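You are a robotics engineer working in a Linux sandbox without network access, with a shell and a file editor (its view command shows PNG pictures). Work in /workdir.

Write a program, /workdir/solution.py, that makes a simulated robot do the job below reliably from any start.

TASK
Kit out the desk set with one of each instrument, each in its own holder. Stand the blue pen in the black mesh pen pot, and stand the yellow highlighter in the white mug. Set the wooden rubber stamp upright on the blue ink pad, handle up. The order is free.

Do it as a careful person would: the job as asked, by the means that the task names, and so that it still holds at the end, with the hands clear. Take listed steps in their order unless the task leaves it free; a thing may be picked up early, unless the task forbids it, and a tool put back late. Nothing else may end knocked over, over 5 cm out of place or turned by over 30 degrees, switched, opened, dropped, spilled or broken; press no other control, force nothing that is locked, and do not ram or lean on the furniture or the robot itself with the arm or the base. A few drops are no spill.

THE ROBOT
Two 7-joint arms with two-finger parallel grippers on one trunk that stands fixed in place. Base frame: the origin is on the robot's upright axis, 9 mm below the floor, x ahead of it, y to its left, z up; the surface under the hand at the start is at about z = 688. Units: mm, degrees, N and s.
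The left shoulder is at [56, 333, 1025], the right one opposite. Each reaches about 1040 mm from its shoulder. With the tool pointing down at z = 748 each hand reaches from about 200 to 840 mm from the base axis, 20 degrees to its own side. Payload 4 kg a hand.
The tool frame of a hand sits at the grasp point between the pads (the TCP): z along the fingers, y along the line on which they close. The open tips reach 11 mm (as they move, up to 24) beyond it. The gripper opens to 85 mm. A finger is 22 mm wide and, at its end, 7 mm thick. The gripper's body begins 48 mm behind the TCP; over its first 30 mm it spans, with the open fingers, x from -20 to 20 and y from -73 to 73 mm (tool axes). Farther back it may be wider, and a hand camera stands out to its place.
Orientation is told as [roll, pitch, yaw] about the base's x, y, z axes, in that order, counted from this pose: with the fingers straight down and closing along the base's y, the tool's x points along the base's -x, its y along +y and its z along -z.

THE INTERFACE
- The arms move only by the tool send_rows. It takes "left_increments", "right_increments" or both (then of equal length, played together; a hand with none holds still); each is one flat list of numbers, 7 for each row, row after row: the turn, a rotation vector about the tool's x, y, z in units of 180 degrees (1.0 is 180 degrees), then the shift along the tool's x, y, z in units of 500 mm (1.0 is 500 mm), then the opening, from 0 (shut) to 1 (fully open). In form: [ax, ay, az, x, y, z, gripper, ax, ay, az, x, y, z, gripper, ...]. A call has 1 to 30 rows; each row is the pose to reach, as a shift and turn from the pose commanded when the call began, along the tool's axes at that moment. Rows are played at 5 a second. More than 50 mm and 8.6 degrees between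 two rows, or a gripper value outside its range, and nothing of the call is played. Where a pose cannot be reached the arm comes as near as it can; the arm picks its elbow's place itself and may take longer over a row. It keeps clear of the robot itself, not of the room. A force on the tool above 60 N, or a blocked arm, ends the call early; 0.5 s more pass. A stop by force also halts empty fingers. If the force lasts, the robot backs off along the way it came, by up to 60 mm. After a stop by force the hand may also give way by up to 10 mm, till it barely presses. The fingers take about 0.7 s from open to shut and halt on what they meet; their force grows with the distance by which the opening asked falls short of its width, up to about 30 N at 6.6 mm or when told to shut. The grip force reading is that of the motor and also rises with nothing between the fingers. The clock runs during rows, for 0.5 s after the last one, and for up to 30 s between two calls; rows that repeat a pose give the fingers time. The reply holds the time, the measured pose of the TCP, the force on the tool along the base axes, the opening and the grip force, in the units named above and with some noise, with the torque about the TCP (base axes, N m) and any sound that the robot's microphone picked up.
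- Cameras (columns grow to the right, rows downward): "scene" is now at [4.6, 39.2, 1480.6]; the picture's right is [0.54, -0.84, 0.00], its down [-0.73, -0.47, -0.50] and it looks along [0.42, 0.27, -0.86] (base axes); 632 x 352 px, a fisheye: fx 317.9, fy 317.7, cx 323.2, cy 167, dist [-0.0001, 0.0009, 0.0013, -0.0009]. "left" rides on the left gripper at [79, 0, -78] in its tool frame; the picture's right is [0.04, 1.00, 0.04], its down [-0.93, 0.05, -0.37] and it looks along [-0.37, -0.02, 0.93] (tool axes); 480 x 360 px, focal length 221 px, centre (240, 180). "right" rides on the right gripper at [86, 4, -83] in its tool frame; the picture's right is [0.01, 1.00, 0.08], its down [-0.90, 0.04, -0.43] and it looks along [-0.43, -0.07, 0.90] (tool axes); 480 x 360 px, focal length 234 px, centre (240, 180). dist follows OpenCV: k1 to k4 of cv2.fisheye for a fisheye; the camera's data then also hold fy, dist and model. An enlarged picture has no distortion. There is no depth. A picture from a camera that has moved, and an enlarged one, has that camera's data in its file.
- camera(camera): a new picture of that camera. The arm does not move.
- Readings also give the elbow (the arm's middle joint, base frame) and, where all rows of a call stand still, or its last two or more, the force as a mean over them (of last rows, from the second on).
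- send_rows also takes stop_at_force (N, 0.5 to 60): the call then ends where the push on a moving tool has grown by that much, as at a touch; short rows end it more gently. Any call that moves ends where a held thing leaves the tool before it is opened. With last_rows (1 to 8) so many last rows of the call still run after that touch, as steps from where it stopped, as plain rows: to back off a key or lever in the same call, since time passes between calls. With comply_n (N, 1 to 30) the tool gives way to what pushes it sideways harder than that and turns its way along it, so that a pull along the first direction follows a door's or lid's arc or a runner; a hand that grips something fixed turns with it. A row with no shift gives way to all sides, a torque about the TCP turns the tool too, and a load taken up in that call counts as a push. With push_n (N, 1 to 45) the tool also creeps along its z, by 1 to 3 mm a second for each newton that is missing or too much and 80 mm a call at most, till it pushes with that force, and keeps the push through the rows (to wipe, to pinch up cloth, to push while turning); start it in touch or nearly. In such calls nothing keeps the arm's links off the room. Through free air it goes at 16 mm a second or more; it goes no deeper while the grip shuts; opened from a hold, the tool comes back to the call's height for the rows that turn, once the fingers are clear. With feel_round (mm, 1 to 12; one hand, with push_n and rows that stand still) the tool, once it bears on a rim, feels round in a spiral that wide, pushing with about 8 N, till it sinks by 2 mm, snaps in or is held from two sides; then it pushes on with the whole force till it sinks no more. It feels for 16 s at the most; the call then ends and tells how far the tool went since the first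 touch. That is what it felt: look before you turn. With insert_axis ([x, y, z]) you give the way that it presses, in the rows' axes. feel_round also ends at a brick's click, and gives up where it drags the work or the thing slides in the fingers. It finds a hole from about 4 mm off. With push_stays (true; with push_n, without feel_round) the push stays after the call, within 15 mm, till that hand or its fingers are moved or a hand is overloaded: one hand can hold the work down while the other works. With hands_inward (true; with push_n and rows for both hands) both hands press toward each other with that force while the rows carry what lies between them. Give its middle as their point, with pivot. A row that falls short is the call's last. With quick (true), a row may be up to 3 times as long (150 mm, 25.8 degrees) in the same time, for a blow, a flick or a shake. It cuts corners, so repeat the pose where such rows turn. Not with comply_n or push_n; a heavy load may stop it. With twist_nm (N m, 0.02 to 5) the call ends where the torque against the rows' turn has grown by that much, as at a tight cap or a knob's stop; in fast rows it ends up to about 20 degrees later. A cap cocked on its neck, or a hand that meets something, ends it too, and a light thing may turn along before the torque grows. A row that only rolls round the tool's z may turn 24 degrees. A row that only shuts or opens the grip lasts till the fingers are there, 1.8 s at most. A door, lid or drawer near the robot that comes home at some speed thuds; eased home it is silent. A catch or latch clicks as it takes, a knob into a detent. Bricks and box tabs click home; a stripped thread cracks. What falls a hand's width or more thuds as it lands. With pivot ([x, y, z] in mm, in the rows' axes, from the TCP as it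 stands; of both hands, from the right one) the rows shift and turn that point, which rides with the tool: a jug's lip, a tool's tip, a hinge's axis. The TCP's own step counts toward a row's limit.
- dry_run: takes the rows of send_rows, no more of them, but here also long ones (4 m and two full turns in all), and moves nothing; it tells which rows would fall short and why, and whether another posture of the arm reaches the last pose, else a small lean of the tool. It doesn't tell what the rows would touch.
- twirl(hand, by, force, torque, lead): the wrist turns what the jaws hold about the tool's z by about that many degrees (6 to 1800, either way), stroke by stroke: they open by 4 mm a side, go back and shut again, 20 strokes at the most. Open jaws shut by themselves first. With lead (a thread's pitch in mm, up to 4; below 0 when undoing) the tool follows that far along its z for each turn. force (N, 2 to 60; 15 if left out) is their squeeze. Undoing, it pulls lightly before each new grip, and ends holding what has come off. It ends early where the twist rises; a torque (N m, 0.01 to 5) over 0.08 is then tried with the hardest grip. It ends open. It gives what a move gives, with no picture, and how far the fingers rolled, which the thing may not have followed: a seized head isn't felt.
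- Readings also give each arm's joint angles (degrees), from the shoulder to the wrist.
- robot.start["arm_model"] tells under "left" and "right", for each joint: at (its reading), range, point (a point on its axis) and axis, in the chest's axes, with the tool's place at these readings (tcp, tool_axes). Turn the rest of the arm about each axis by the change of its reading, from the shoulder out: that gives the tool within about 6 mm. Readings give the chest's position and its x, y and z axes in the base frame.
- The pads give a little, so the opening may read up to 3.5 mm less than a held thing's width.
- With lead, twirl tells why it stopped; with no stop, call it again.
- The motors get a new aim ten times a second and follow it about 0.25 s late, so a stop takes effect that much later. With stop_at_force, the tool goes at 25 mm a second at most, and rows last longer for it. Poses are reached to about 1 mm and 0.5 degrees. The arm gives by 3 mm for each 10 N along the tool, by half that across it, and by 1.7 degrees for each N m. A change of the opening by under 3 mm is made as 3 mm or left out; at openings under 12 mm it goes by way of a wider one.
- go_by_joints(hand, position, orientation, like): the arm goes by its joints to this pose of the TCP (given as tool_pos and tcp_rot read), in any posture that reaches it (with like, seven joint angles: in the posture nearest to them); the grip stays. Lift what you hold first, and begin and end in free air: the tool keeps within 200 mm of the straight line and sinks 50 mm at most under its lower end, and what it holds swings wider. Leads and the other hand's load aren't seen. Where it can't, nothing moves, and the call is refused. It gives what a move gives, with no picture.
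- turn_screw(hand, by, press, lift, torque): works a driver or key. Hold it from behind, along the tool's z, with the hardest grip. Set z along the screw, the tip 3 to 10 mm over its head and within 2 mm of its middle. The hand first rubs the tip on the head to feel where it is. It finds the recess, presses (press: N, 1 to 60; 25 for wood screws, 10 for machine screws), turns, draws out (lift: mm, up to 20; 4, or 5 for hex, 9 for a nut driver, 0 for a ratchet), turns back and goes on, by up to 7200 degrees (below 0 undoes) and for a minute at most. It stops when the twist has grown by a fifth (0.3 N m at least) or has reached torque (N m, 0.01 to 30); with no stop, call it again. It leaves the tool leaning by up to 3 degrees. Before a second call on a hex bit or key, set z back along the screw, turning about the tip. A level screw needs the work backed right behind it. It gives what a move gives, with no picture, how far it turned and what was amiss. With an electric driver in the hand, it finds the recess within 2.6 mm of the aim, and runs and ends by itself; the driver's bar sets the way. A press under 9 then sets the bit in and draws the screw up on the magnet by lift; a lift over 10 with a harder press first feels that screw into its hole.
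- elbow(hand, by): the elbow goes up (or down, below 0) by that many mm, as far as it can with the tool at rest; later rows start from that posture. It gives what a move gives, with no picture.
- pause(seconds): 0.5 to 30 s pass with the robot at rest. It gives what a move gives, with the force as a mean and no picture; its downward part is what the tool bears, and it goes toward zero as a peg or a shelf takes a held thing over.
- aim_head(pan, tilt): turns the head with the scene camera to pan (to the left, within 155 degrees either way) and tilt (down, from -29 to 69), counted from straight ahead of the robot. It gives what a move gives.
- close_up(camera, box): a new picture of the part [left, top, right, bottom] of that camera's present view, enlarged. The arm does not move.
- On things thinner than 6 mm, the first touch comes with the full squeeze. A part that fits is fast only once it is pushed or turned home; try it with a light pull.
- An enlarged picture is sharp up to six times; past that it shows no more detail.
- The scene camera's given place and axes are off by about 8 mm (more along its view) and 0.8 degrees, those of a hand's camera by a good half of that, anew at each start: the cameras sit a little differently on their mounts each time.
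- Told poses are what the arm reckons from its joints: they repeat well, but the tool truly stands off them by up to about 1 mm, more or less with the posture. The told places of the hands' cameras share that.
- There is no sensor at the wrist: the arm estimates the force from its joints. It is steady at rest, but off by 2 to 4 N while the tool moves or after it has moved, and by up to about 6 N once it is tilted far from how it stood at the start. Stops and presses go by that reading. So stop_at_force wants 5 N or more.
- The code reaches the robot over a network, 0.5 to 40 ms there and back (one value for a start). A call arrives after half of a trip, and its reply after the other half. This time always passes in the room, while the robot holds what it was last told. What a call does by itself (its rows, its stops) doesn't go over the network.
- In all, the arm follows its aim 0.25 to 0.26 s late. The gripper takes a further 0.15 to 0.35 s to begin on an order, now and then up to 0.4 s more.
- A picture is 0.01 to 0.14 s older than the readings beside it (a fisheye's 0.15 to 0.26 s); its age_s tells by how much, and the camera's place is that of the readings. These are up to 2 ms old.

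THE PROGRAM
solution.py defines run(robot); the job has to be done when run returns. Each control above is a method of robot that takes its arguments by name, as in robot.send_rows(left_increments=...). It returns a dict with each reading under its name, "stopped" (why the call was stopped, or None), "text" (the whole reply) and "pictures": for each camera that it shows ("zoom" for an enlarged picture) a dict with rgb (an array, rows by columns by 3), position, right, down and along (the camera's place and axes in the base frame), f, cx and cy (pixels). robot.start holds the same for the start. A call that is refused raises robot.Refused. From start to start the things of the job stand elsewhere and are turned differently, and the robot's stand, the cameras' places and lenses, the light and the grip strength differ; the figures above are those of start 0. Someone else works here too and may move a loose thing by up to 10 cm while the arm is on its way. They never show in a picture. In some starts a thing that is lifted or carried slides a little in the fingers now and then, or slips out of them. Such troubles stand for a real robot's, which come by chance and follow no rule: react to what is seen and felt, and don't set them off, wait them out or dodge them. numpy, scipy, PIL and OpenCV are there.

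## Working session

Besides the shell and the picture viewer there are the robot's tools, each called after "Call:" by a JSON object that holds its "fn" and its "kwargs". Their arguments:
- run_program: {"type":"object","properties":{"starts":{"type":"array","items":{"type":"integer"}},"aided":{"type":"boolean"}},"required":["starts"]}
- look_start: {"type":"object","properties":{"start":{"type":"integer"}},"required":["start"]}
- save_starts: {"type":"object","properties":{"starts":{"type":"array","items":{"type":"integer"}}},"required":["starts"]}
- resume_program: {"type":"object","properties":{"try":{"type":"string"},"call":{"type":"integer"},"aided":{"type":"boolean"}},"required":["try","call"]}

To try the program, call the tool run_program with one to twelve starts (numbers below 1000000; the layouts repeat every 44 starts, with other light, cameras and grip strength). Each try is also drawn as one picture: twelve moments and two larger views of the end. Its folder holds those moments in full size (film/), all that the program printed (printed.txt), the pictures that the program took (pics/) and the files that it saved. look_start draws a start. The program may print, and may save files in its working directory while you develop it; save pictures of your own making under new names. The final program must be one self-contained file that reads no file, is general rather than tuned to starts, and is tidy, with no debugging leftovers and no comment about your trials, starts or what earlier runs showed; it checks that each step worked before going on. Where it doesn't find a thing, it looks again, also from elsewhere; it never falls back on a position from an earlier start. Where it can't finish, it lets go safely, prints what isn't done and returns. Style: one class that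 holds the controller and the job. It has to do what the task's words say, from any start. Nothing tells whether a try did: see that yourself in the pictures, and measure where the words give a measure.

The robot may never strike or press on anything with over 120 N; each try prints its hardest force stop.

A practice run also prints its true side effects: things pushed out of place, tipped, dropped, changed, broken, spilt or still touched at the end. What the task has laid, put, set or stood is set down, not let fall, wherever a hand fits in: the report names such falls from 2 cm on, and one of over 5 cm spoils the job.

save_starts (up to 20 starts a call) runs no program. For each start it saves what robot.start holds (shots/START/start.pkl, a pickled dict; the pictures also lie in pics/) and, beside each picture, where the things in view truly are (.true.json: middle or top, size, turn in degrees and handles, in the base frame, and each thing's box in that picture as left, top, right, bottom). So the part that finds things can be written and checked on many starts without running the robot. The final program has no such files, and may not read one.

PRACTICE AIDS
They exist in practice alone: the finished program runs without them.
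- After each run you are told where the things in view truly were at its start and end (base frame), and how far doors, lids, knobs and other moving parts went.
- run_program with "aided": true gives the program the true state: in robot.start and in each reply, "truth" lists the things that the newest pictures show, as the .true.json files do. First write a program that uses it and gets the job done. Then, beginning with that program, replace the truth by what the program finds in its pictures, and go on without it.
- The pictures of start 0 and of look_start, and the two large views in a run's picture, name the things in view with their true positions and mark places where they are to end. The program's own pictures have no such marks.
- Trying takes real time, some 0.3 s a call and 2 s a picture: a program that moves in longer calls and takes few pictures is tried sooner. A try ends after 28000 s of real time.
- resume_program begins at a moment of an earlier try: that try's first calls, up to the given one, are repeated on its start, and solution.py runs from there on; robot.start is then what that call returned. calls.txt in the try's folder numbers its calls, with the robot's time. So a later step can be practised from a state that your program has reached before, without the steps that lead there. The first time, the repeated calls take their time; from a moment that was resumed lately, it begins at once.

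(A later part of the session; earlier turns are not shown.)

```bash
cd /workdir && cat src/b_ctrl.py src/c_map.py
```

```text
class DeskKitter:
    """The controller and the job."""

    def __init__(self, robot):
        self.robot = robot
        self.readings = robot.start
        self.arms = {hand: read_arm(robot.start, hand) for hand in SIDE}
        self.opening = {hand: FULLY_OPEN for hand in SIDE}
        self.held = {hand: None for hand in SIDE}  # the held thing, in the tool's frame
        self.mount_error = {camera: np.zeros(6) for camera in (*SIDE, "scene")}
        self.top = Record(height=0.0)  # the cabinet top; once found, also its yaw, front and back
        self.things = {}
        self.obstacles = {"trunk": [prism(corners((-150, 125), (-450, 450), [0]), 695),
                                    prism(corners((-150, 0), (-50, 50), [0]), 1560),
                                    *(prism(arm.points[[1]], 1080, 60) for arm in self.arms.values())]}
        self.astray = set(HOLDER)  # instruments that have to be looked for
        self.done = set()

    # ------------------------------------------------------------ readings

    def pose(self, hand):
        turned = Rotation.from_euler("xyz", self.readings[f"{hand}_tcp_rot"], degrees=True)
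        return np.array(self.readings[f"{hand}_tool_pos"]), turned.as_matrix() @ FINGERS_DOWN

    def joints(self, hand):
        return np.array(self.readings[f"{hand}_joint angles"])

    def gap(self, hand):
        return float(np.clip(self.readings[f"{hand}_finger_gap"], 0, FULLY_OPEN))

    def body(self, hand):
        """Centres and radii of the balls that fill an arm as it stands."""
        arm = self.arms[hand]
        centres, radii = arm_balls(arm, self.joints(hand), hand_balls(arm, self.gap(hand)))
        return centres[0] + self.pose(hand)[0] - forward(arm, self.joints(hand))[0], radii

    # ------------------------------------------------------------ cameras

    def view_from(self, camera, picture):
        """A picture as brightness and white-balanced colour, with what the robot hides marked."""
        smooth = blur(picture["rgb"], 0.8) + 5
        red, blue = (np.log(smooth[..., k] / smooth[..., 1]) for k in (0, 2))
        greyish = (np.abs(red) < 0.25) & (np.abs(blue + 0.07) < 0.3) & (smooth[..., 1] > 45)
        if greyish.any():
            red, blue = red - np.median(red[greyish]), blue - np.median(blue[greyish])
        view = Record(camera=camera, told_place=np.array(picture["position"], float),
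                      told_axes=np.column_stack([picture[k] for k in ("right", "down", "along")]),
                      f=picture["f"], centre=np.array([picture["cx"], picture["cy"]]) - 0.5,
                      grey=np.log(smooth.mean(axis=2) + 10), chroma=np.hypot(red, blue),
                      hue=np.degrees(np.arctan2(blue, red)), clear=np.ones(red.shape, np.float32),
                      bodies=[self.body(hand) for hand in SIDE])
        self.locate_view(view)
        return view

    @staticmethod
    def corrected(view, error):
        twist = Rotation.from_rotvec(error[3:], degrees=True).as_matrix()
        return changed(view, place=view.told_place + view.told_axes @ error[:3],
                       axes=view.told_axes @ twist)

    def locate_view(self, view):
        """Applies what is known of the camera's mount error to a view."""
        true = self.corrected(view, self.mount_error[view.camera])
        view.place, view.axes = true.place, true.axes
        view.clear[:] = 1
        for hand, (centres, radii) in zip(SIDE, view.bodies):
            radii = radii + (0 if hand == view.camera else 6)
            depth = (centres - view.place) @ view.axes[:, 2]
            ahead = depth > radii + 10
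            for (x, y), radius in zip(project(view, centres[ahead]), (radii / depth)[ahead]):
                cv2.circle(view.clear, (round(x), round(y)), round(radius * view.f), 0, -1)

    def snap(self, hand):
        return self.view_from(hand, self.robot.camera(camera=hand)["pictures"][hand])

    def zoom(self, camera, point, radius):
        """A list with an enlarged view of the ball round a point; empty if that is out of sight."""
        picture = self.robot.start["pictures"][camera]
        if camera == "scene":
            sight = unit(point - picture["position"])
            tilt = np.clip(np.degrees(np.arcsin(-sight[2])), -25, 68)
            self.readings = self.robot.aim_head(pan=float(heading(sight)), tilt=float(tilt))
            picture = self.robot.camera(camera=camera)["pictures"][camera]
        else:
            arm, (tcp, tool) = self.arms[camera], self.pose(camera)
            point = arm.tcp + arm.tool @ tool.T @ (point - tcp)
        local = np.array([picture[k] for k in ("right", "down", "along")]) @ (point - picture["position"])
        if local[2] < 30:
            return []
        size = np.array(picture["rgb"].shape[1::-1], float)
        middle = np.array([picture["cx"], picture["cy"]]) + picture["f"] * local[:2] / local[2]
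        if np.any(middle < 0) or np.any(middle > size):
            return []
        half = np.clip(picture["f"] * radius / local[2], 32, size[1] / 2)
        half = half * np.array([1 if camera == "scene" else 4 / 3, 1])
        middle = np.clip(middle, half, size - half)
        box = np.clip(np.r_[middle - half, middle + half], 0, np.r_[size, size])
        reply = self.robot.close_up(camera=camera, box=box.tolist())
        return [self.view_from(camera, reply["pictures"]["zoom"])]

    def look(self, point, radius):
        """Enlarged views of a place by all cameras that have it in sight."""
        return [view for camera in self.mount_error for view in self.zoom(camera, point, radius)]

    def finger_edges(self, hand, view):
        """Finds the edges of the open pads in a view: their points, pixels and pixel normals."""
        tcp, tool = self.pose(hand)
        half, tip = self.gap(hand) / 2, finger_reach(self.gap(hand))
        edges = [([-11, half, tip - 30], [-11, half, tip - 4]), ([-7, half, tip], [7, half, tip]),
                 ([10.2, half + 1, tip - 0.8], [10.2, half + 6, tip - 0.8])]
        points, normals = [], []
        for side, ends in product((-1, 1), edges):
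            line = tcp + (np.linspace(*ends, 10) * [1, side, 1]) @ tool.T
            first, last = project(view, line[[0, -1]])
            normal = unit((last - first)[::-1] * [1, -1])
            inside = project(view, tcp + tool @ [0, side * (half + 3), tip - 18])
            points.append(line)
            normals.append(np.tile(normal * np.sign(normal @ (first - inside)), (10, 1)))
        points, normals = np.vstack(points), np.vstack(normals)

        def contrast(pixels, width):
            grey = blur(view.grey, width / 1.5)
            return sample(grey, pixels + width * normals) - sample(grey, pixels - width * normals)

        shift = np.zeros(3)
        for span, step, width in ((14, 1.0, 3.0), (1.5, 0.25, 1.5)):
            steps = np.arange(-span, span + step / 2, step)
            shifts = shift + corners(steps, steps, 1.4 * steps) @ view.axes.T
            score = np.tanh(contrast(project(view, points + shifts[:, None]), width) / 0.3)
            shift = shifts[score.mean(axis=1).argmax()]
        pixels = project(view, points + shift)
        offsets = np.arange(-4, 4.1, 0.25)
        profile = contrast(pixels + offsets[:, None, None] * normals, 1.5)
        sharp = profile.max(axis=0) > 0.08
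        pixels = pixels + offsets[profile.argmax(axis=0), None] * normals
        return Record(view=view, points=points[sharp], pixels=pixels[sharp], normals=normals[sharp])

    def calibrate(self, fingers, spot):
        """Finds the cameras' mount errors together with the ink pad's rectangle.

        Each hand camera must see its own fingers where they are, and all cameras the same pad.
        """
        cameras = list(self.mount_error)
        spread = np.concatenate([np.array([4, 4, 6, 0.4, 0.4, 0.4]) * (1 if c in SIDE else 2)
                                 for c in cameras])
        rims = []
        for view, line in spot.sightings:
            closed = np.vstack([line, line[:1]])
            run = np.r_[0, np.cumsum(np.linalg.norm(np.diff(closed, axis=0), axis=1))]
            even = np.linspace(0, run[-1], 48, endpoint=False)
            rims.append((view, np.column_stack([np.interp(even, run, c) for c in closed.T])))

        def misfit(values):
            errors = dict(zip(cameras, (values[6:] * spread).reshape(-1, 6)))
            place, yaw, half = values[:3], values[3], values[4:6]
            terms = []
            for edges in fingers:
                view = self.corrected(edges.view, errors[edges.view.camera])
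                off = np.sum((project(view, edges.points) - edges.pixels) * edges.normals, axis=1)
                terms.append(off / view.f * 250)
            for view, rim in rims:
                view = self.corrected(view, errors[view.camera])
                flat = ((onto_level(view, rim, place[2]) - place) @ turn(UP, yaw))[:, :2]
                off = (np.abs(flat) - half).max(axis=1)
                terms.append((off - 0.9 * off.mean()) / (1 + 1 / pixels_per_mm(view, place)))
            terms = np.concatenate(terms)
            return np.r_[np.sign(terms) * np.sqrt(np.log1p(terms ** 2)), values[6:]]

        known = np.concatenate([self.mount_error[c] for c in cameras]) / spread
        first = np.r_[spot.place, spot.yaw, spot.length / 2, spot.width / 2, known]
        values = least_squares(misfit, first, x_scale="jac", ftol=1e-5, max_nfev=60).x
        self.mount_error = dict(zip(cameras, (values[6:] * spread).reshape(-1, 6)))
        self.things[PAD] = Record(name=PAD, place=values[:3], axes=turn(UP, values[3]),
                                  size=2 * values[4])

    # ------------------------------------------------------------ finding things

    def on_top(self, points, margin=0.0):
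        """Whether points lie between the cabinet's front edge and the wall."""
        depth = points @ turn(UP, self.top.yaw)[:, 0]
        return (depth > self.top.front + margin) & (depth < self.top.back - margin)

    def find_top(self, views):
        """The cabinet top: a strip round the pad, paler than the floor and darker than the wall."""
        pad, step = self.things[PAD].place, 4
        height = pad[2] - PAD_TOP
        grid = level_grid([650, 0, height], 0, 600, 640, step)
        rise, count = 0.0, 0.0
        for view in views:
            grey, seen = level_picture(view, grid)
            rise = rise + seen * np.tanh(np.gradient(blur(grey, 1.5), axis=0) / 0.04)
            count = count + seen
        rise = rise / np.maximum(count, 1)
        depths, best = np.arange(150, 1150, 2.0), (-np.inf,)
        for yaw in np.arange(-25, 25.1, 0.5):
            ahead, across = turn(UP, yaw)[:2, :2].T
            lines = depths[:, None, None] * ahead + np.arange(-560, 561, 8)[:, None] * across
            score = sample(rise, ((lines - grid[0, 0, :2]) / step)[..., ::-1]).mean(axis=1)
            front, back = depths[:, None], depths[None]
            valid = (np.abs(back - front - 450) < 90) & (front < pad[:2] @ ahead - 60)
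            valid &= back > pad[:2] @ ahead + 60
            score = np.sqrt(np.maximum(score, 0))
            total = valid * (score[:, None] + score[None])
            near, far = np.unravel_index(total.argmax(), total.shape)
            best = max(best, (total.max(), yaw, depths[near], depths[far]))
        _, yaw, front, back = best
        self.top = Record(height=height, yaw=yaw, front=front, back=back)
        strip = [corners(span, (-2000, 2000), [0]) @ turn(UP, yaw).T
                 for span in ((front - 40, back), (back - 12, back + 900))]
        self.obstacles["cabinet"] = [prism(strip[0], height)]
        self.obstacles["wall"] = [prism(strip[1], 3000)]

    def rim_evidence(self, name, views, x, y, radius):
        rim = circle(1.0, count=60)
        middle = np.array([x, y, self.top.height + TRAY_FLOOR + CUP_SLENDERNESS * radius - 1])
        points = middle + rim * (radius - 1.7)
        return line_evidence(views, points, rim, 3.5, 1 if name == MUG else -1).mean()

    def find_cup(self, name, views, middle, reach, radii=np.arange(31, 49, 0.75)):
        """Finds the mug's pale rim or the pen pot's dark rim; returns how clearly it shows."""
        sign, step = (1 if name == MUG else -1), 1.5
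        foot, best = self.top.height + TRAY_FLOOR, (-np.inf,)
        for radius in radii:
            level = [*middle[:2], foot + CUP_SLENDERNESS * radius]
            grid = level_grid(level, 0, reach + radius, reach + radius, step)
            ring = np.linalg.norm(level_grid([0, 0, 0], 0, radius + 4, radius + 4, step), axis=2)
            ring = np.exp(-0.5 * ((ring - radius + 1.7) / step) ** 2)
            lines, count = 0.0, 0.0
            for view in views:
                grey, seen = level_picture(view, grid)
                thin = np.tanh(sign * (blur(grey, 0.8) - blur(grey, 3)) / 0.1)
                shade = np.tanh(sign * (grey - np.median(view.grey[view.clear > 0.5])) / 0.3)
                lines, count = lines + seen * (thin + 0.5 * shade), count + seen
            score = cv2.filter2D(lines / np.maximum(count, 1), -1, ring / ring.sum())
            best = max(best, (score.max(), *grid.reshape(-1, 3)[score.argmax(), :2], radius))
        first = np.array(best[1:])
        fit = minimize(lambda values: -self.rim_evidence(name, views, *values), first,
                       method="Nelder-Mead", options={"xatol": 0.05, "fatol": 1e-3,
                                                      "initial_simplex": first + np.eye(4, 3)})
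        x, y, radius = fit.x
        radius = float(np.clip(radius, min(radii), max(radii)))
        return Record(name=name, place=np.array([x, y, foot]), radius=radius,
                      rim=foot + CUP_SLENDERNESS * radius, match=-fit.fun)

    def find_handle(self, mug, views):
        """The direction in which the mug's handle, a pale arch, stands out."""
        arch = np.array([[1.2, 0, 2.02], [1.4, 0, 2.02], [1.6, 0, 1.95], [1.75, 0, 1.8]])
        frames = turn(UP, np.arange(0, 360, 4))
        points = mug.place + (arch * mug.radius) @ frames.transpose(0, 2, 1)
        score = line_evidence(views, points, frames[:, None, :, 1], 11, 1).mean(axis=1)
        return frames[score.argmax(), :, 0]

    def note_cup(self, cup):
        self.things[cup.name] = cup
        self.obstacles[cup.name] = [prism(cup.place + circle(cup.radius), cup.rim, wall=5)]
        if cup.name == MUG:
            arch = cup.place + np.outer([1, 1.8], cup.handle) * cup.radius
            self.obstacles["handle"] = [prism(arch, cup.rim - 10, 8)]

    def find_tray(self, views):
        """Fits the rim of the tray round the pad: two sides, a back, and a front that is cut low."""
        pad = self.things[PAD]
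        side, back = np.linspace(-0.47, 0.47, 30), np.linspace(-0.45, 0.45, 24) * TRAY_WIDTH
        stubs = np.outer([-1, 1], np.linspace(0.4, 0.48, 6)).ravel() * TRAY_WIDTH
        rim = np.vstack([corners(side, [-TRAY_WIDTH / 2, TRAY_WIDTH / 2], [TRAY_HEIGHT]),
                         corners([-0.5], back, [TRAY_HEIGHT]), corners([0.5], stubs, [TRAY_HEIGHT])])
        normals = np.where(np.abs(rim[:, :1]) == 0.5, [1, 0, 0], [0, 1, 0]) * np.sign(rim)

        def evidence(x, y, yaw, length):
            axes = turn(UP, yaw)
            points = [x, y, self.top.height] + (rim * length - normals) @ axes.T
            return line_evidence(views, points, normals @ axes.T, 2.5, 1).mean()

        step, guesses = 2.5, []
        for length, skew in product(np.arange(290, 421, 6), np.arange(-8, 8.1, 2)):
            yaw = heading(pad.axes[:, 0]) + skew
            grid = level_grid([*pad.place[:2], self.top.height + TRAY_HEIGHT * length], yaw,
                              370, 270, step)
            lines = np.zeros((2, *grid.shape[:2]), np.float32)
            for view in views:
                grey, seen = level_picture(view, grid)
                for k, shape in enumerate(((9, 1), (1, 9))):
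                    streak = cv2.blur(grey, shape)
                    lines[k] += seen * np.tanh((streak - cv2.blur(streak, (5, 5))) / 0.05)
            reach = np.array([60, 44])
            cells = np.round(rim[:, :2] * length / step).astype(int)
            cells += np.array(grid.shape[:2]) // 2 - reach
            score = sum(lines[int(normal[1] != 0), x:x + 2 * reach[0] + 1, y:y + 2 * reach[1] + 1]
                        for (x, y), normal in zip(cells, normals))
            cells = np.array(grid.shape[:2]) - 1 - 2 * reach - cells
            mirror = sum(lines[int(normal[1] != 0), x:x + 2 * reach[0] + 1, y:y + 2 * reach[1] + 1]
                         for (x, y), normal in zip(cells, normals))
            for scores, flip in ((score, 0), (mirror, 180)):
                cell = np.unravel_index(scores.argmax(), scores.shape)
                place = pad.place[:2] + turn(UP, yaw)[:2, :2] @ (cell - reach) * step
                guesses.append((scores.max(), *place, yaw + flip, length))
        fits = [minimize(lambda values: -evidence(*values), guess[1:], method="Nelder-Mead",
                         options={"xatol": 0.1, "fatol": 1e-3,
                                  "initial_simplex": guess[1:] + np.eye(5, 4) * [2, 2, 1, 4]})
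                for guess in sorted(guesses)[-8:]]
        best = min(fits, key=lambda fit: fit.fun)
        x, y, yaw, length = best.x
        self.things["tray"] = tray = Record(place=np.array([x, y, self.top.height]), size=length,
                                            axes=turn(UP, yaw), match=-best.fun)
        edge, high = TRAY_WIDTH / 2 - 0.004, self.top.height + TRAY_HEIGHT * length
        walls = [corners([-0.496], (-edge, edge), [0])]
        for sign in (-1, 1):
            walls += [corners((-0.496, 0.496), [sign * edge], [0]),
                      corners([0.496], (sign * edge, sign * 0.7 * edge), [0])]
        self.obstacles["tray"] = [prism(on_thing(tray, wall), high, 1.5) for wall in walls]
        lip = on_thing(tray, corners([0.496], (-edge, edge), [0]))
        self.obstacles["tray"].append(prism(lip, self.top.height + 0.06 * length, 1.5))

    def find_clutter(self, scans):
        """Maps what else stands on the top: the blue file, the sponge, and anything tall."""
        views, height = sum(scans, []), self.top.height
        grid = level_grid([600, 0, height], 0, 450, 1150, 4)
        blue, count = 0.0, 0.0
        for view in views:
            pixels = project(view, grid)
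            seen = sample(view.clear, pixels) > 0.99
            blue = blue + seen * sample(colour_mask(view, BLUE, 4), pixels)
            count = count + seen
        covered = ((count > 0) & (blue > 0.7 * count) & self.on_top(grid)).astype(np.uint8)
        blocks = [prism(grid[line[:, 1].astype(int), line[:, 0].astype(int)], height + 355, 3)
                  for line in outlines(cv2.morphologyEx(covered, cv2.MORPH_OPEN, disc(3)), 110)]
        for spot in triangulate(SPONGE, views, height + 10, height + 50, 6)[:1]:
            view, line = min(spot.sightings, key=lambda s: np.linalg.norm(s[0].place - spot.place))
            blocks.append(prism(onto_level(view, line, spot.place[2]), spot.place[2] + 6, 2))
        levels = height + np.r_[-700, -450, -300, -200, -130, -80, -40, np.arange(-12, 370, 6)]
        points = np.vstack([stereo_points(scan[k], (scan[k - 1], scan[k + 1]), levels)
                            for scan in scans for k in range(1, len(scan) - 1)] + [np.zeros((0, 3))])
        points = points[self.on_top(points, 15) & (points[:, 2] > height + 125)]
        for block in blocks:
            points = points[prism_distance(block, points) > 25]
        self.tall = points
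        if len(points):
            tree = cKDTree(points[:, :2])
            _, group = connected_components(tree.sparse_distance_matrix(tree, 18))
            for label in np.flatnonzero(np.bincount(group) > 40):
                cluster = points[group == label]
                blocks.append(prism(cluster, cluster[:, 2].max() + 10, 12))
        self.obstacles["clutter"] = blocks

    def unobstructed(self, thing, views):
        """The views in which nothing mapped hides much of a thing, its own holder apart."""
        points = thing_balls(thing)[:, :3]
        skip = (thing.name, HOLDER.get(thing.name), "cabinet", "trunk")

        def in_sight(view):
            lines = points[:, None] + unit(view.place - points)[:, None] * np.c_[12:400:3]
            return np.mean((self.clearance(lines, 0, skip) > 0) & shows(view, points))

        return [view for view in views if in_sight(view) > 0.6]

    def measure(self, name, spot):
        """The pose and size of a thing at a spot, whichever way it stands or lies."""
        views = sorted((view for view, _ in spot.sightings),
                       key=lambda view: unit(spot.place - view.place)[2])[:4]
        known = self.things.get(name)
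        stretch = 0.0 if known else 0.1
        if name in ROD:
            start, end = ROD[name].coloured
            size = known.size if known else (spot.length - 3) / (end - start)
            axes = turn(UP, spot.yaw)
            rod = Record(name=name, place=spot.place - axes[:, 0] * size * (start + end) / 2,
                         axes=axes, size=size)
            rod = fit_outline(rod, views, (9, 9, 9), (0, 20, 20), stretch, axes, spot.place, 14)
            rod.axes = rod_axes(rod.axes[:, 0])
            thing = max(rod, turned_round(rod), key=lambda way: mark_evidence(way, views))
            resting = self.top.height + grip_width(thing) / 2
        else:
            size = known.size if known else 78.0
            ways = (np.eye(3), turn([1, 0, 0], 90), turn([0, 1, 0], 108))
            guesses = [Record(name=name, place=spot.place - 0.42 * size * axes[:, 2], axes=axes, size=size)
                       for way, span in zip(ways, (180, 360, 360))
                       for axes in turn(UP, np.arange(0, span, 15)) @ way]
            thing = max((fit_outline(guess, views, (9, 9, 9), (8, 8, 20), stretch)
                         for guess in likeliest(guesses, views, 25)[:3]), key=lambda fit: fit.match)
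            resting = self.top.height
        if thing.axes[2, 2] < 0.993:
            return thing
        thing.axes = turn(UP, heading(thing.axes[:, 0]))
        if abs(thing.place[2] - resting) < 8:
            thing.place[2] = resting
        return fit_outline(thing, views, (5, 5, 0), (0, 0, 10), stretch)

    def find_loose(self, name, views):
        """The instrument as it lies about on the cabinet in these views, or None."""
        def plausible(spot):
            slender = spot.length / spot.width
            inside = any(prism_distance(block, spot.place) < 0 for block in self.obstacles["clutter"])
            return (slender < 3 if name == STAMP else slender > 3.5) and not inside

        height = self.top.height
        spots = triangulate(name, views, height - 10, height + 150, 9 if name == STAMP else 6)
        spots = [spot for spot in spots if self.on_top(spot.place, -20) and plausible(spot)]
        fits = [self.measure(name, spot) for spot in spots[:3]]
        return max([fit for fit in fits if fit.match > GOOD_MATCH], key=lambda fit: fit.match, default=None)

    def find_in_cup(self, rod, cup, views):
        """The rod as it stands in the cup in these views, or None."""
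        mouth = circle(cup.radius, cup.rim) + cup.place * [1, 1, 0]
        walls = [covered_by(view, [np.vstack([mouth, cup.place + circle(cup.radius)])])
                 > covered_by(view, [mouth]) for view in views]
        views = [changed(view, clear=view.clear * ~wall) for view, wall in zip(views, walls)]
        floor = cup.place + CUP_FLOOR[cup.name] * UP
        guesses = []
        for lean, yaw, end in product((0, 12, 22, 34), range(0, 360, 20), (1, -1)):
            upward = turn(UP, yaw) @ turn([0, 1, 0], lean)[:, 2]
            foot = floor - turn(UP, yaw)[:, 0] * cup.radius * max(lean - 19, 0) / 21
            guesses.append(changed(rod, place=foot + upward * rod.size / 2, axes=rod_axes(end * upward)))
        fits = [fit_outline(guess, views, (5, 9, 9), (0, 10, 10), frame=guess.axes)
                for guess in likeliest(guesses, views, cup.radius)[:3]]
        for fit in sorted(fits, key=lambda fit: -fit.match):
            low, high = sorted(along_rod(fit, [-0.5, 0.5]) - floor, key=lambda end: end[2])
            depth = cup.rim - floor[2]
            inside = np.hypot(*low[:2]) < cup.radius and low[2] < depth / 2 and high[2] > depth - 8
            if inside and fit.match > 0.8 * GOOD_MATCH:
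                return changed(fit, axes=rod_axes(fit.axes[:, 0]))
        return None

    def find_on_pad(self, stamp, views):
        """The stamp as it stands upright on the pad's blue face in these views, or None."""
        pad = self.things[PAD]
        guesses = [changed(stamp, place=pad.place, axes=turn(UP, yaw) @ pad.axes)
                   for yaw in range(0, 180, 15)]
        fit = fit_outline(likeliest(guesses, views, 20)[0], views, (9, 9, 4), (5, 5, 15))
        rubber = on_thing(fit, corners((-0.37, 0.37), (-0.18, 0.18), [0]))
        within = np.abs((rubber - pad.place) @ pad.axes) < [0.5 * pad.size, 0.32 * pad.size, 10]
        return fit if within.all() and fit.match > GOOD_MATCH else None

    def note(self, thing):
        self.things[thing.name] = thing
        self.obstacles[thing.name] = thing_prisms(thing)
        self.astray.discard(thing.name)

    def seen_in_holder(self, name, views):
        """Whether the views show the instrument standing in its holder; if so, it counts as done."""
        thing, holder = self.things.get(name), self.things[HOLDER[name]]
        views = [view for view in views if shows(view, holder.place + 70 * UP)[0]]
        if thing is None or len(views) < 2:
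            return False
        found = self.find_in_cup(thing, holder, views) if name in ROD else self.find_on_pad(thing, views)
        if found:
            self.note(found)
            self.done.add(name)
        return found is not None

    def follow_holder(self, name, views):
        """Finds a holder again, in case that it has been moved; returns whether it was seen."""
        holder = self.things[name]
        if name != PAD:
            for reach in (8, 120):
                cup = self.find_cup(name, views, holder.place, reach, [holder.radius])
                if cup.match > 0.4 * holder.match:
                    self.note_cup(changed(holder, place=cup.place))
                    return True
            return False
        for reach in (0, 100):
            shifts = level_grid([0, 0, 0], 0, reach, reach, 20).reshape(-1, 3)
            guesses = [holder] + [changed(holder, place=holder.place + shift) for shift in shifts]
            pad = fit_outline(likeliest(guesses, views, reach + 10)[0], views, (9, 9, 0), (0, 0, 10))
            if pad.match > 0.8 * GOOD_MATCH:
                self.things[PAD] = pad
                return True
        return False
```

```bash
cd /workdir && cat src/d_move.py src/e_survey.py
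```

```text
    # ------------------------------------------------------------ moving

    def clearance(self, centres, radii, skip=()):
        """The least distance of each set of balls from the mapped obstacles, those in skip apart."""
        return np.min([(prism_distance(block, centres) - radii).min(axis=-1)
                       for name, blocks in self.obstacles.items() if name not in skip
                       for block in blocks], axis=0)

    def arm_clearance(self, hand, joints, tool_balls):
        """The least distance of each posture from the mapped obstacles and from the other arm."""
        centres, radii = arm_balls(self.arms[hand], joints, tool_balls)
        others, sizes = self.body(OTHER[hand])
        apart = (cdist(centres.reshape(-1, 3), others) - sizes).min(axis=1).reshape(len(centres), -1)
        return np.minimum(self.clearance(centres, radii), (apart - radii).min(axis=1) - 15)

    def hand_clearance(self, hand, places, axes, opening, skip):
        """The least distance of the hand from obstacles at each pose; only its tips may meet the top."""
        balls = hand_balls(self.arms[hand], opening)
        centres = places[:, None] + balls[:, :3] @ axes.transpose(0, 2, 1)
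        height = (centres[..., 2] - balls[:, 3] - self.top.height)[:, balls[:, 2] < -15]
        return np.minimum(self.clearance(centres, balls[:, 3], ("cabinet", *skip)), height.min(axis=1))

    def rate(self, hand, places, axes, near, opening=FULLY_OPEN, rise=0.0, skip=()):
        """Rates coming straight down by rise onto each pose, starting from the joints near.

        Returns the costs, infinite where it can't be done, and the joints at the top of the way.
        """
        arm = self.arms[hand]
        room = np.min([self.hand_clearance(hand, places + lift * UP, axes, opening, skip)
                       for lift in {0, 0.2 * rise, 0.5 * rise, rise}], axis=0)
        costs, postures = np.full(len(places), np.inf), np.zeros((len(places), 7))
        index = np.flatnonzero(room > LEAST_ROOM)
        if not len(index):
            return costs, postures
        places, axes, near = places[index], axes[index], np.broadcast_to(near, postures.shape)[index]
        wrist = np.array([[0, 0, -190, 42], [0, 0, -250, 48]])
        for swivel, flip in product((0, 22, -22), (1, -1)):
            guess = elbow_up_guess(arm, places, axes, swivel, flip)
            low, reached = refine_joints(arm, guess, places, axes)
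            low = wrap(low)
            high, risen = refine_joints(arm, low, places + rise * UP, axes)
            play = np.min([np.minimum(joint_room(arm, q) - 4, q[:, 3] - 15) for q in (low, high)], 0)
            space = np.min([self.arm_clearance(hand, q, wrist) - 12 for q in (low, high)], 0)
            bend = np.maximum(np.minimum(flip * low[:, 5], flip * high[:, 5]), 1)
            cost = 100 / room[index] + 30 / play + 60 / space + 40 / bend
            cost += np.abs(high - near).sum(axis=1) / 100 + abs(swivel) / 20
            better = reached & risen & (play > 0) & (space > 0) & (cost < costs[index])
            costs[index[better]], postures[index[better]] = cost[better], high[better]
        return costs, postures

    def route(self, hand, goal):
        """Postures that lead to the goal: straight if there is room, else higher and further in."""
        arm, start, held = self.arms[hand], self.joints(hand), self.held[hand]
        balls = hand_balls(arm, self.gap(hand))
        balls = np.vstack([balls, thing_balls(held)]) if held else balls
        here, there = forward(arm, [start, goal])[0]
        legs = max(np.abs(goal - start).max() / 45, np.linalg.norm(there - here) / 200)
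        inner = np.array([380, 150 * SIDE[hand]])
        options = []
        for pull, lift in sorted(product((0, 0.4, 0.9), (0, 50, 100, 160, 230, 310, 400)),
                                 key=lambda way: 400 * way[0] + way[1]):
            share = np.linspace(0, 1, int(max(legs, 3 * pull)) + 2)[:, None]
            line = here + share * (there - here)
            line[:, 2] = np.maximum(line[:, 2], line[:, 2].min() + lift)
            line[1:-1, :2] += pull * (inner - line[1:-1, :2])
            stops, reached = refine_joints(arm, start + share * (goal - start), line)
            stops = np.vstack([start, stops[reached & (joint_room(arm, stops) > 3)], goal])
            path = np.linspace(stops[:-1], stops[1:], 10, axis=1).reshape(-1, 7)
            room = self.arm_clearance(hand, path, balls)
            wanted = np.min([room[end] - 3 + np.abs(path - path[end]).max(axis=1) / 2 for end in (0, -1)], 0)
            if room.min() > min(8, room[0] - 2, room[-1] - 2):
                risk = (1 / np.maximum(room, 1) - 1 / np.clip(wanted, 1, 45)).max()
                options.append((400 * pull + lift + 20000 * max(risk, 0), stops))
                if risk <= 0:
                    break
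        if not options:
            raise RuntimeError("there is no clear way for the arm")
        stops = min(options, key=lambda option: option[0])[1]
        return stops[1:][np.abs(np.diff(stops, axis=0)).max(axis=1) > 0.3]

    def travel(self, hand, goal):
        for joints in self.route(hand, goal):
            (tcp,), (tool,), _, _ = forward(self.arms[hand], joints)
            angles = Rotation.from_matrix(tool @ FINGERS_DOWN).as_euler("xyz", degrees=True)
            self.readings = self.robot.go_by_joints(hand=hand, position=tcp.tolist(),
                                                    orientation=angles.tolist(), like=joints.tolist())
            self.check_grip(hand)
            if self.readings["stopped"]:
                raise RuntimeError(self.readings["stopped"])

    def go_to(self, hand, place, axes):
        costs, postures = self.rate(hand, np.array([place], float), axes[None], np.zeros(7))
        if np.isinf(costs[0]):
            raise RuntimeError("a pose is out of reach")
        self.travel(hand, postures[0])

    def glide(self, hand, place, axes=None, step=15.0, **options):
        """Moves the tool straight, by step mm a row; returns why it was stopped, if it was."""
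        tcp, tool = self.pose(hand)
        shift = tool.T @ (place - tcp)
        twist = Rotation.from_matrix(tool.T @ (tool if axes is None else axes)).as_rotvec(degrees=True)
        count = min(int(max(np.linalg.norm(shift) / step, np.linalg.norm(twist) / 4)) + 1, 29)
        shares = np.minimum(np.arange(1, count + 2) / count, 1)
        rows = np.outer(shares, np.r_[twist / 180, shift / 500, 0])
        rows[:, 6] = self.opening[hand] / FULLY_OPEN
        self.readings = self.robot.send_rows(**{f"{hand}_increments": rows.ravel().tolist()}, **options)
        self.check_grip(hand)
        return self.readings["stopped"]

    def rise(self, hand, by):
        self.glide(hand, self.pose(hand)[0] + by * UP, step=10)

    def descend(self, hand, place, beyond):
        """Lowers the tool until it touches, or is beyond place; returns its height above place.

        A touch well above place counts only when it is felt twice.
        """
        earlier = np.inf
        for _ in range(8):
            far = self.pose(hand)[0][2] - place[2] > 25
            goal = place + (14 if far else -beyond) * UP
            touched = self.glide(hand, goal, step=4 if far else 1.3, stop_at_force=TOUCH_FORCE)
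            height = self.pose(hand)[0][2] - place[2]
            if height < 4 or (touched and height > earlier - 2):
                break
            if touched:
                earlier = height
                self.rise(hand, 4)
        return height

    def set_fingers(self, hand, opening):
        self.opening[hand] = float(opening)
        row = [0.0] * 6 + [self.opening[hand] / FULLY_OPEN]
        self.readings = self.robot.send_rows(**{f"{hand}_increments": row * 4})

    def check_grip(self, hand):
        held = self.held[hand]
        if held and self.gap(hand) < 0.35 * grip_width(held):
            self.things[held.name] = carried(held, *self.pose(hand))
            self.held[hand] = None
            raise RuntimeError(f"the {held.name} is not between the fingers")

    def withdraw(self, hand):
        """Takes a hand high up to its own side, from where its camera watches the holders."""
        side, middle = SIDE[hand], self.things[PAD].place + [-30, 80, 60]
        ways = product(corners((300, 380, 460), [500 * side], [SURVEY_HEIGHT + 30]),
                       [slanted(-side * yaw, slant) for yaw in (0, 20, 40, 60) for slant in (25, 35, 45, 55)])
        places, axes = map(np.array, zip(*ways))
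        costs, postures = self.rate(hand, places, axes, np.zeros(7))
        costs -= 30 * np.sum(unit(middle - places - axes @ self.arms[hand].camera) * (axes @ CLEAR_SIGHT), 1)
        if np.isinf(costs.min()):
            raise RuntimeError("there is no place for the hand to rest")
        self.travel(hand, postures[costs.argmin()])
        if self.held[hand] is None and self.opening[hand] < FULLY_OPEN:
            self.set_fingers(hand, FULLY_OPEN)

    # ------------------------------------------------------------ looking round

    def vantages(self, point):
        """Takes the hands in turn to places where they look down on a point, and yields them there."""
        axes = np.array([slanted(*way) for way in product(range(-120, 121, 20), (12, 27, 42))])
        directions, taken = axes @ CLEAR_SIGHT, []
        for hand in sorted(SIDE, key=lambda hand: -SIDE[hand] * point[1]):
            places = point - axes @ (self.arms[hand].camera + 380 * CLEAR_SIGHT)
            for _ in range(2):
                costs, postures = self.rate(hand, places, axes, self.joints(hand))
                costs += 20 * directions[:, 2]
                for direction in taken:
                    costs[directions @ direction > 0.97] = np.inf
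                if np.isinf(costs.min()):
                    break
                taken.append(directions[costs.argmin()])
                self.travel(hand, postures[costs.argmin()])
                yield hand
            self.withdraw(hand)

    def sweep(self, hand):
        """Takes a hand along its half of the cabinet; returns its plain and its enlarged views."""
        top, plain, enlarged = self.top, [], []
        ahead = turn(UP, top.yaw)[:, 0]
        for k, y in enumerate(SIDE[hand] * np.arange(150, 711, 80)):
            middle = np.array([((top.front + top.back) / 2 - y * ahead[1]) / ahead[0], y, top.height])
            x = np.clip(middle[0] - 150, 330, 500)
            slant = 10 + np.degrees(np.arctan2(middle[0] - x - 50, SURVEY_HEIGHT + 100 - top.height))
            self.go_to(hand, [x + 25 * (-1) ** k, y, SURVEY_HEIGHT], slanted(0, slant))
            plain.append(self.snap(hand))
            for offset in (-85, 85):
                enlarged += self.zoom(hand, middle + [offset, -80 * SIDE[hand], 0], 175)
        return plain, enlarged

    def first_sight_of_pad(self):
        """Raises the hands and looks, from several places if need be, until the ink pad is seen."""
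        views = [self.snap(hand) for hand in SIDE]
        for hand in SIDE:
            x, y, _ = self.pose(hand)[0]
            self.glide(hand, np.array([min(x, 400), y, SURVEY_HEIGHT]), step=35)
        for y, slant in ((150, 25), (220, 42), (300, 12), (400, 28), (520, 28)):
            for hand in sorted(SIDE, key=lambda hand: SIDE[hand] * self.pose(hand)[0][1]):
                self.go_to(hand, [400, y * SIDE[hand], SURVEY_HEIGHT], slanted(0, slant))
            views += [self.snap(hand) for hand in SIDE]
            for spot in triangulate(PAD, views, 500, 1000, 12):
                return spot, views
        raise RuntimeError("the ink pad is nowhere to be seen")

    def survey(self):
        """Calibrates the cameras and maps the cabinet top with all that is on it."""
        fingers = []
        for hand in SIDE:
            tcp, tool = self.pose(hand)
            fingers += [self.finger_edges(hand, view) for view in self.zoom(hand, tcp + 5 * tool[:, 2], 52)]
        spot, first_views = self.first_sight_of_pad()
        pad_views = self.look(spot.place, 85)

        def adjust(views):
            height = spot.place[2]
            self.calibrate(fingers, (triangulate(PAD, pad_views, height - 60, height + 60, 12) + [spot])[0])
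            for view in views + pad_views:
                self.locate_view(view)

        adjust(first_views)
        self.find_top(first_views)
        scans, tiles = [], []
        for hand in SIDE:
            plain, enlarged = self.sweep(hand)
            scans.append(plain)
            tiles += enlarged
            self.withdraw(hand)
            pad_views += self.zoom(hand, self.things[PAD].place, 75)
        self.find_top(first_views + sum(scans, []))
        self.find_clutter(scans)
        middle, tray_views = self.things[PAD].place + [-30, 70, 40], []
        for hand in self.vantages(middle):
            pad_views += self.zoom(hand, self.things[PAD].place, 70)
            tray_views += self.zoom(hand, middle, 200)
        adjust(first_views + sum(scans, []) + tiles + tray_views)
        self.find_top(first_views + sum(scans, []))
        self.find_holders(tray_views)
        for name in HOLDER:
            thing = self.find_loose(name, tiles + tray_views)
            if thing:
                self.note(thing)

    def find_holders(self, views):
        self.find_tray(views)
        tray = self.things["tray"]
        for name in (MUG, POT):
            cup = self.find_cup(name, views, tray.place, 0.5 * tray.size)
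            if name == MUG:
                cup.handle = self.find_handle(cup, views)
            self.note_cup(cup)

    def searches(self, name):
        """Yields sets of views: of where an instrument was last, of the tray, and of the whole top."""
        for thing in filter(None, (self.things.get(name), self.things["tray"])):
            point = np.array([*thing.place[:2], self.top.height + 20])
            yield [view for hand in self.vantages(point) for view in self.zoom(hand, point, 180)]
        views = []
        for hand in SIDE:
            views += sum(self.sweep(hand), [])
            self.withdraw(hand)
        yield views

    def search(self, name):
        """Looks for an instrument, wherever it may have got to."""
        self.obstacles.pop(name, None)
        for views in self.searches(name):
            if self.seen_in_holder(name, views[:6]):
                return
            thing = self.find_loose(name, views)
            if thing:
                self.note(thing)
                return
        raise RuntimeError(f"the {name} is nowhere to be seen")
```

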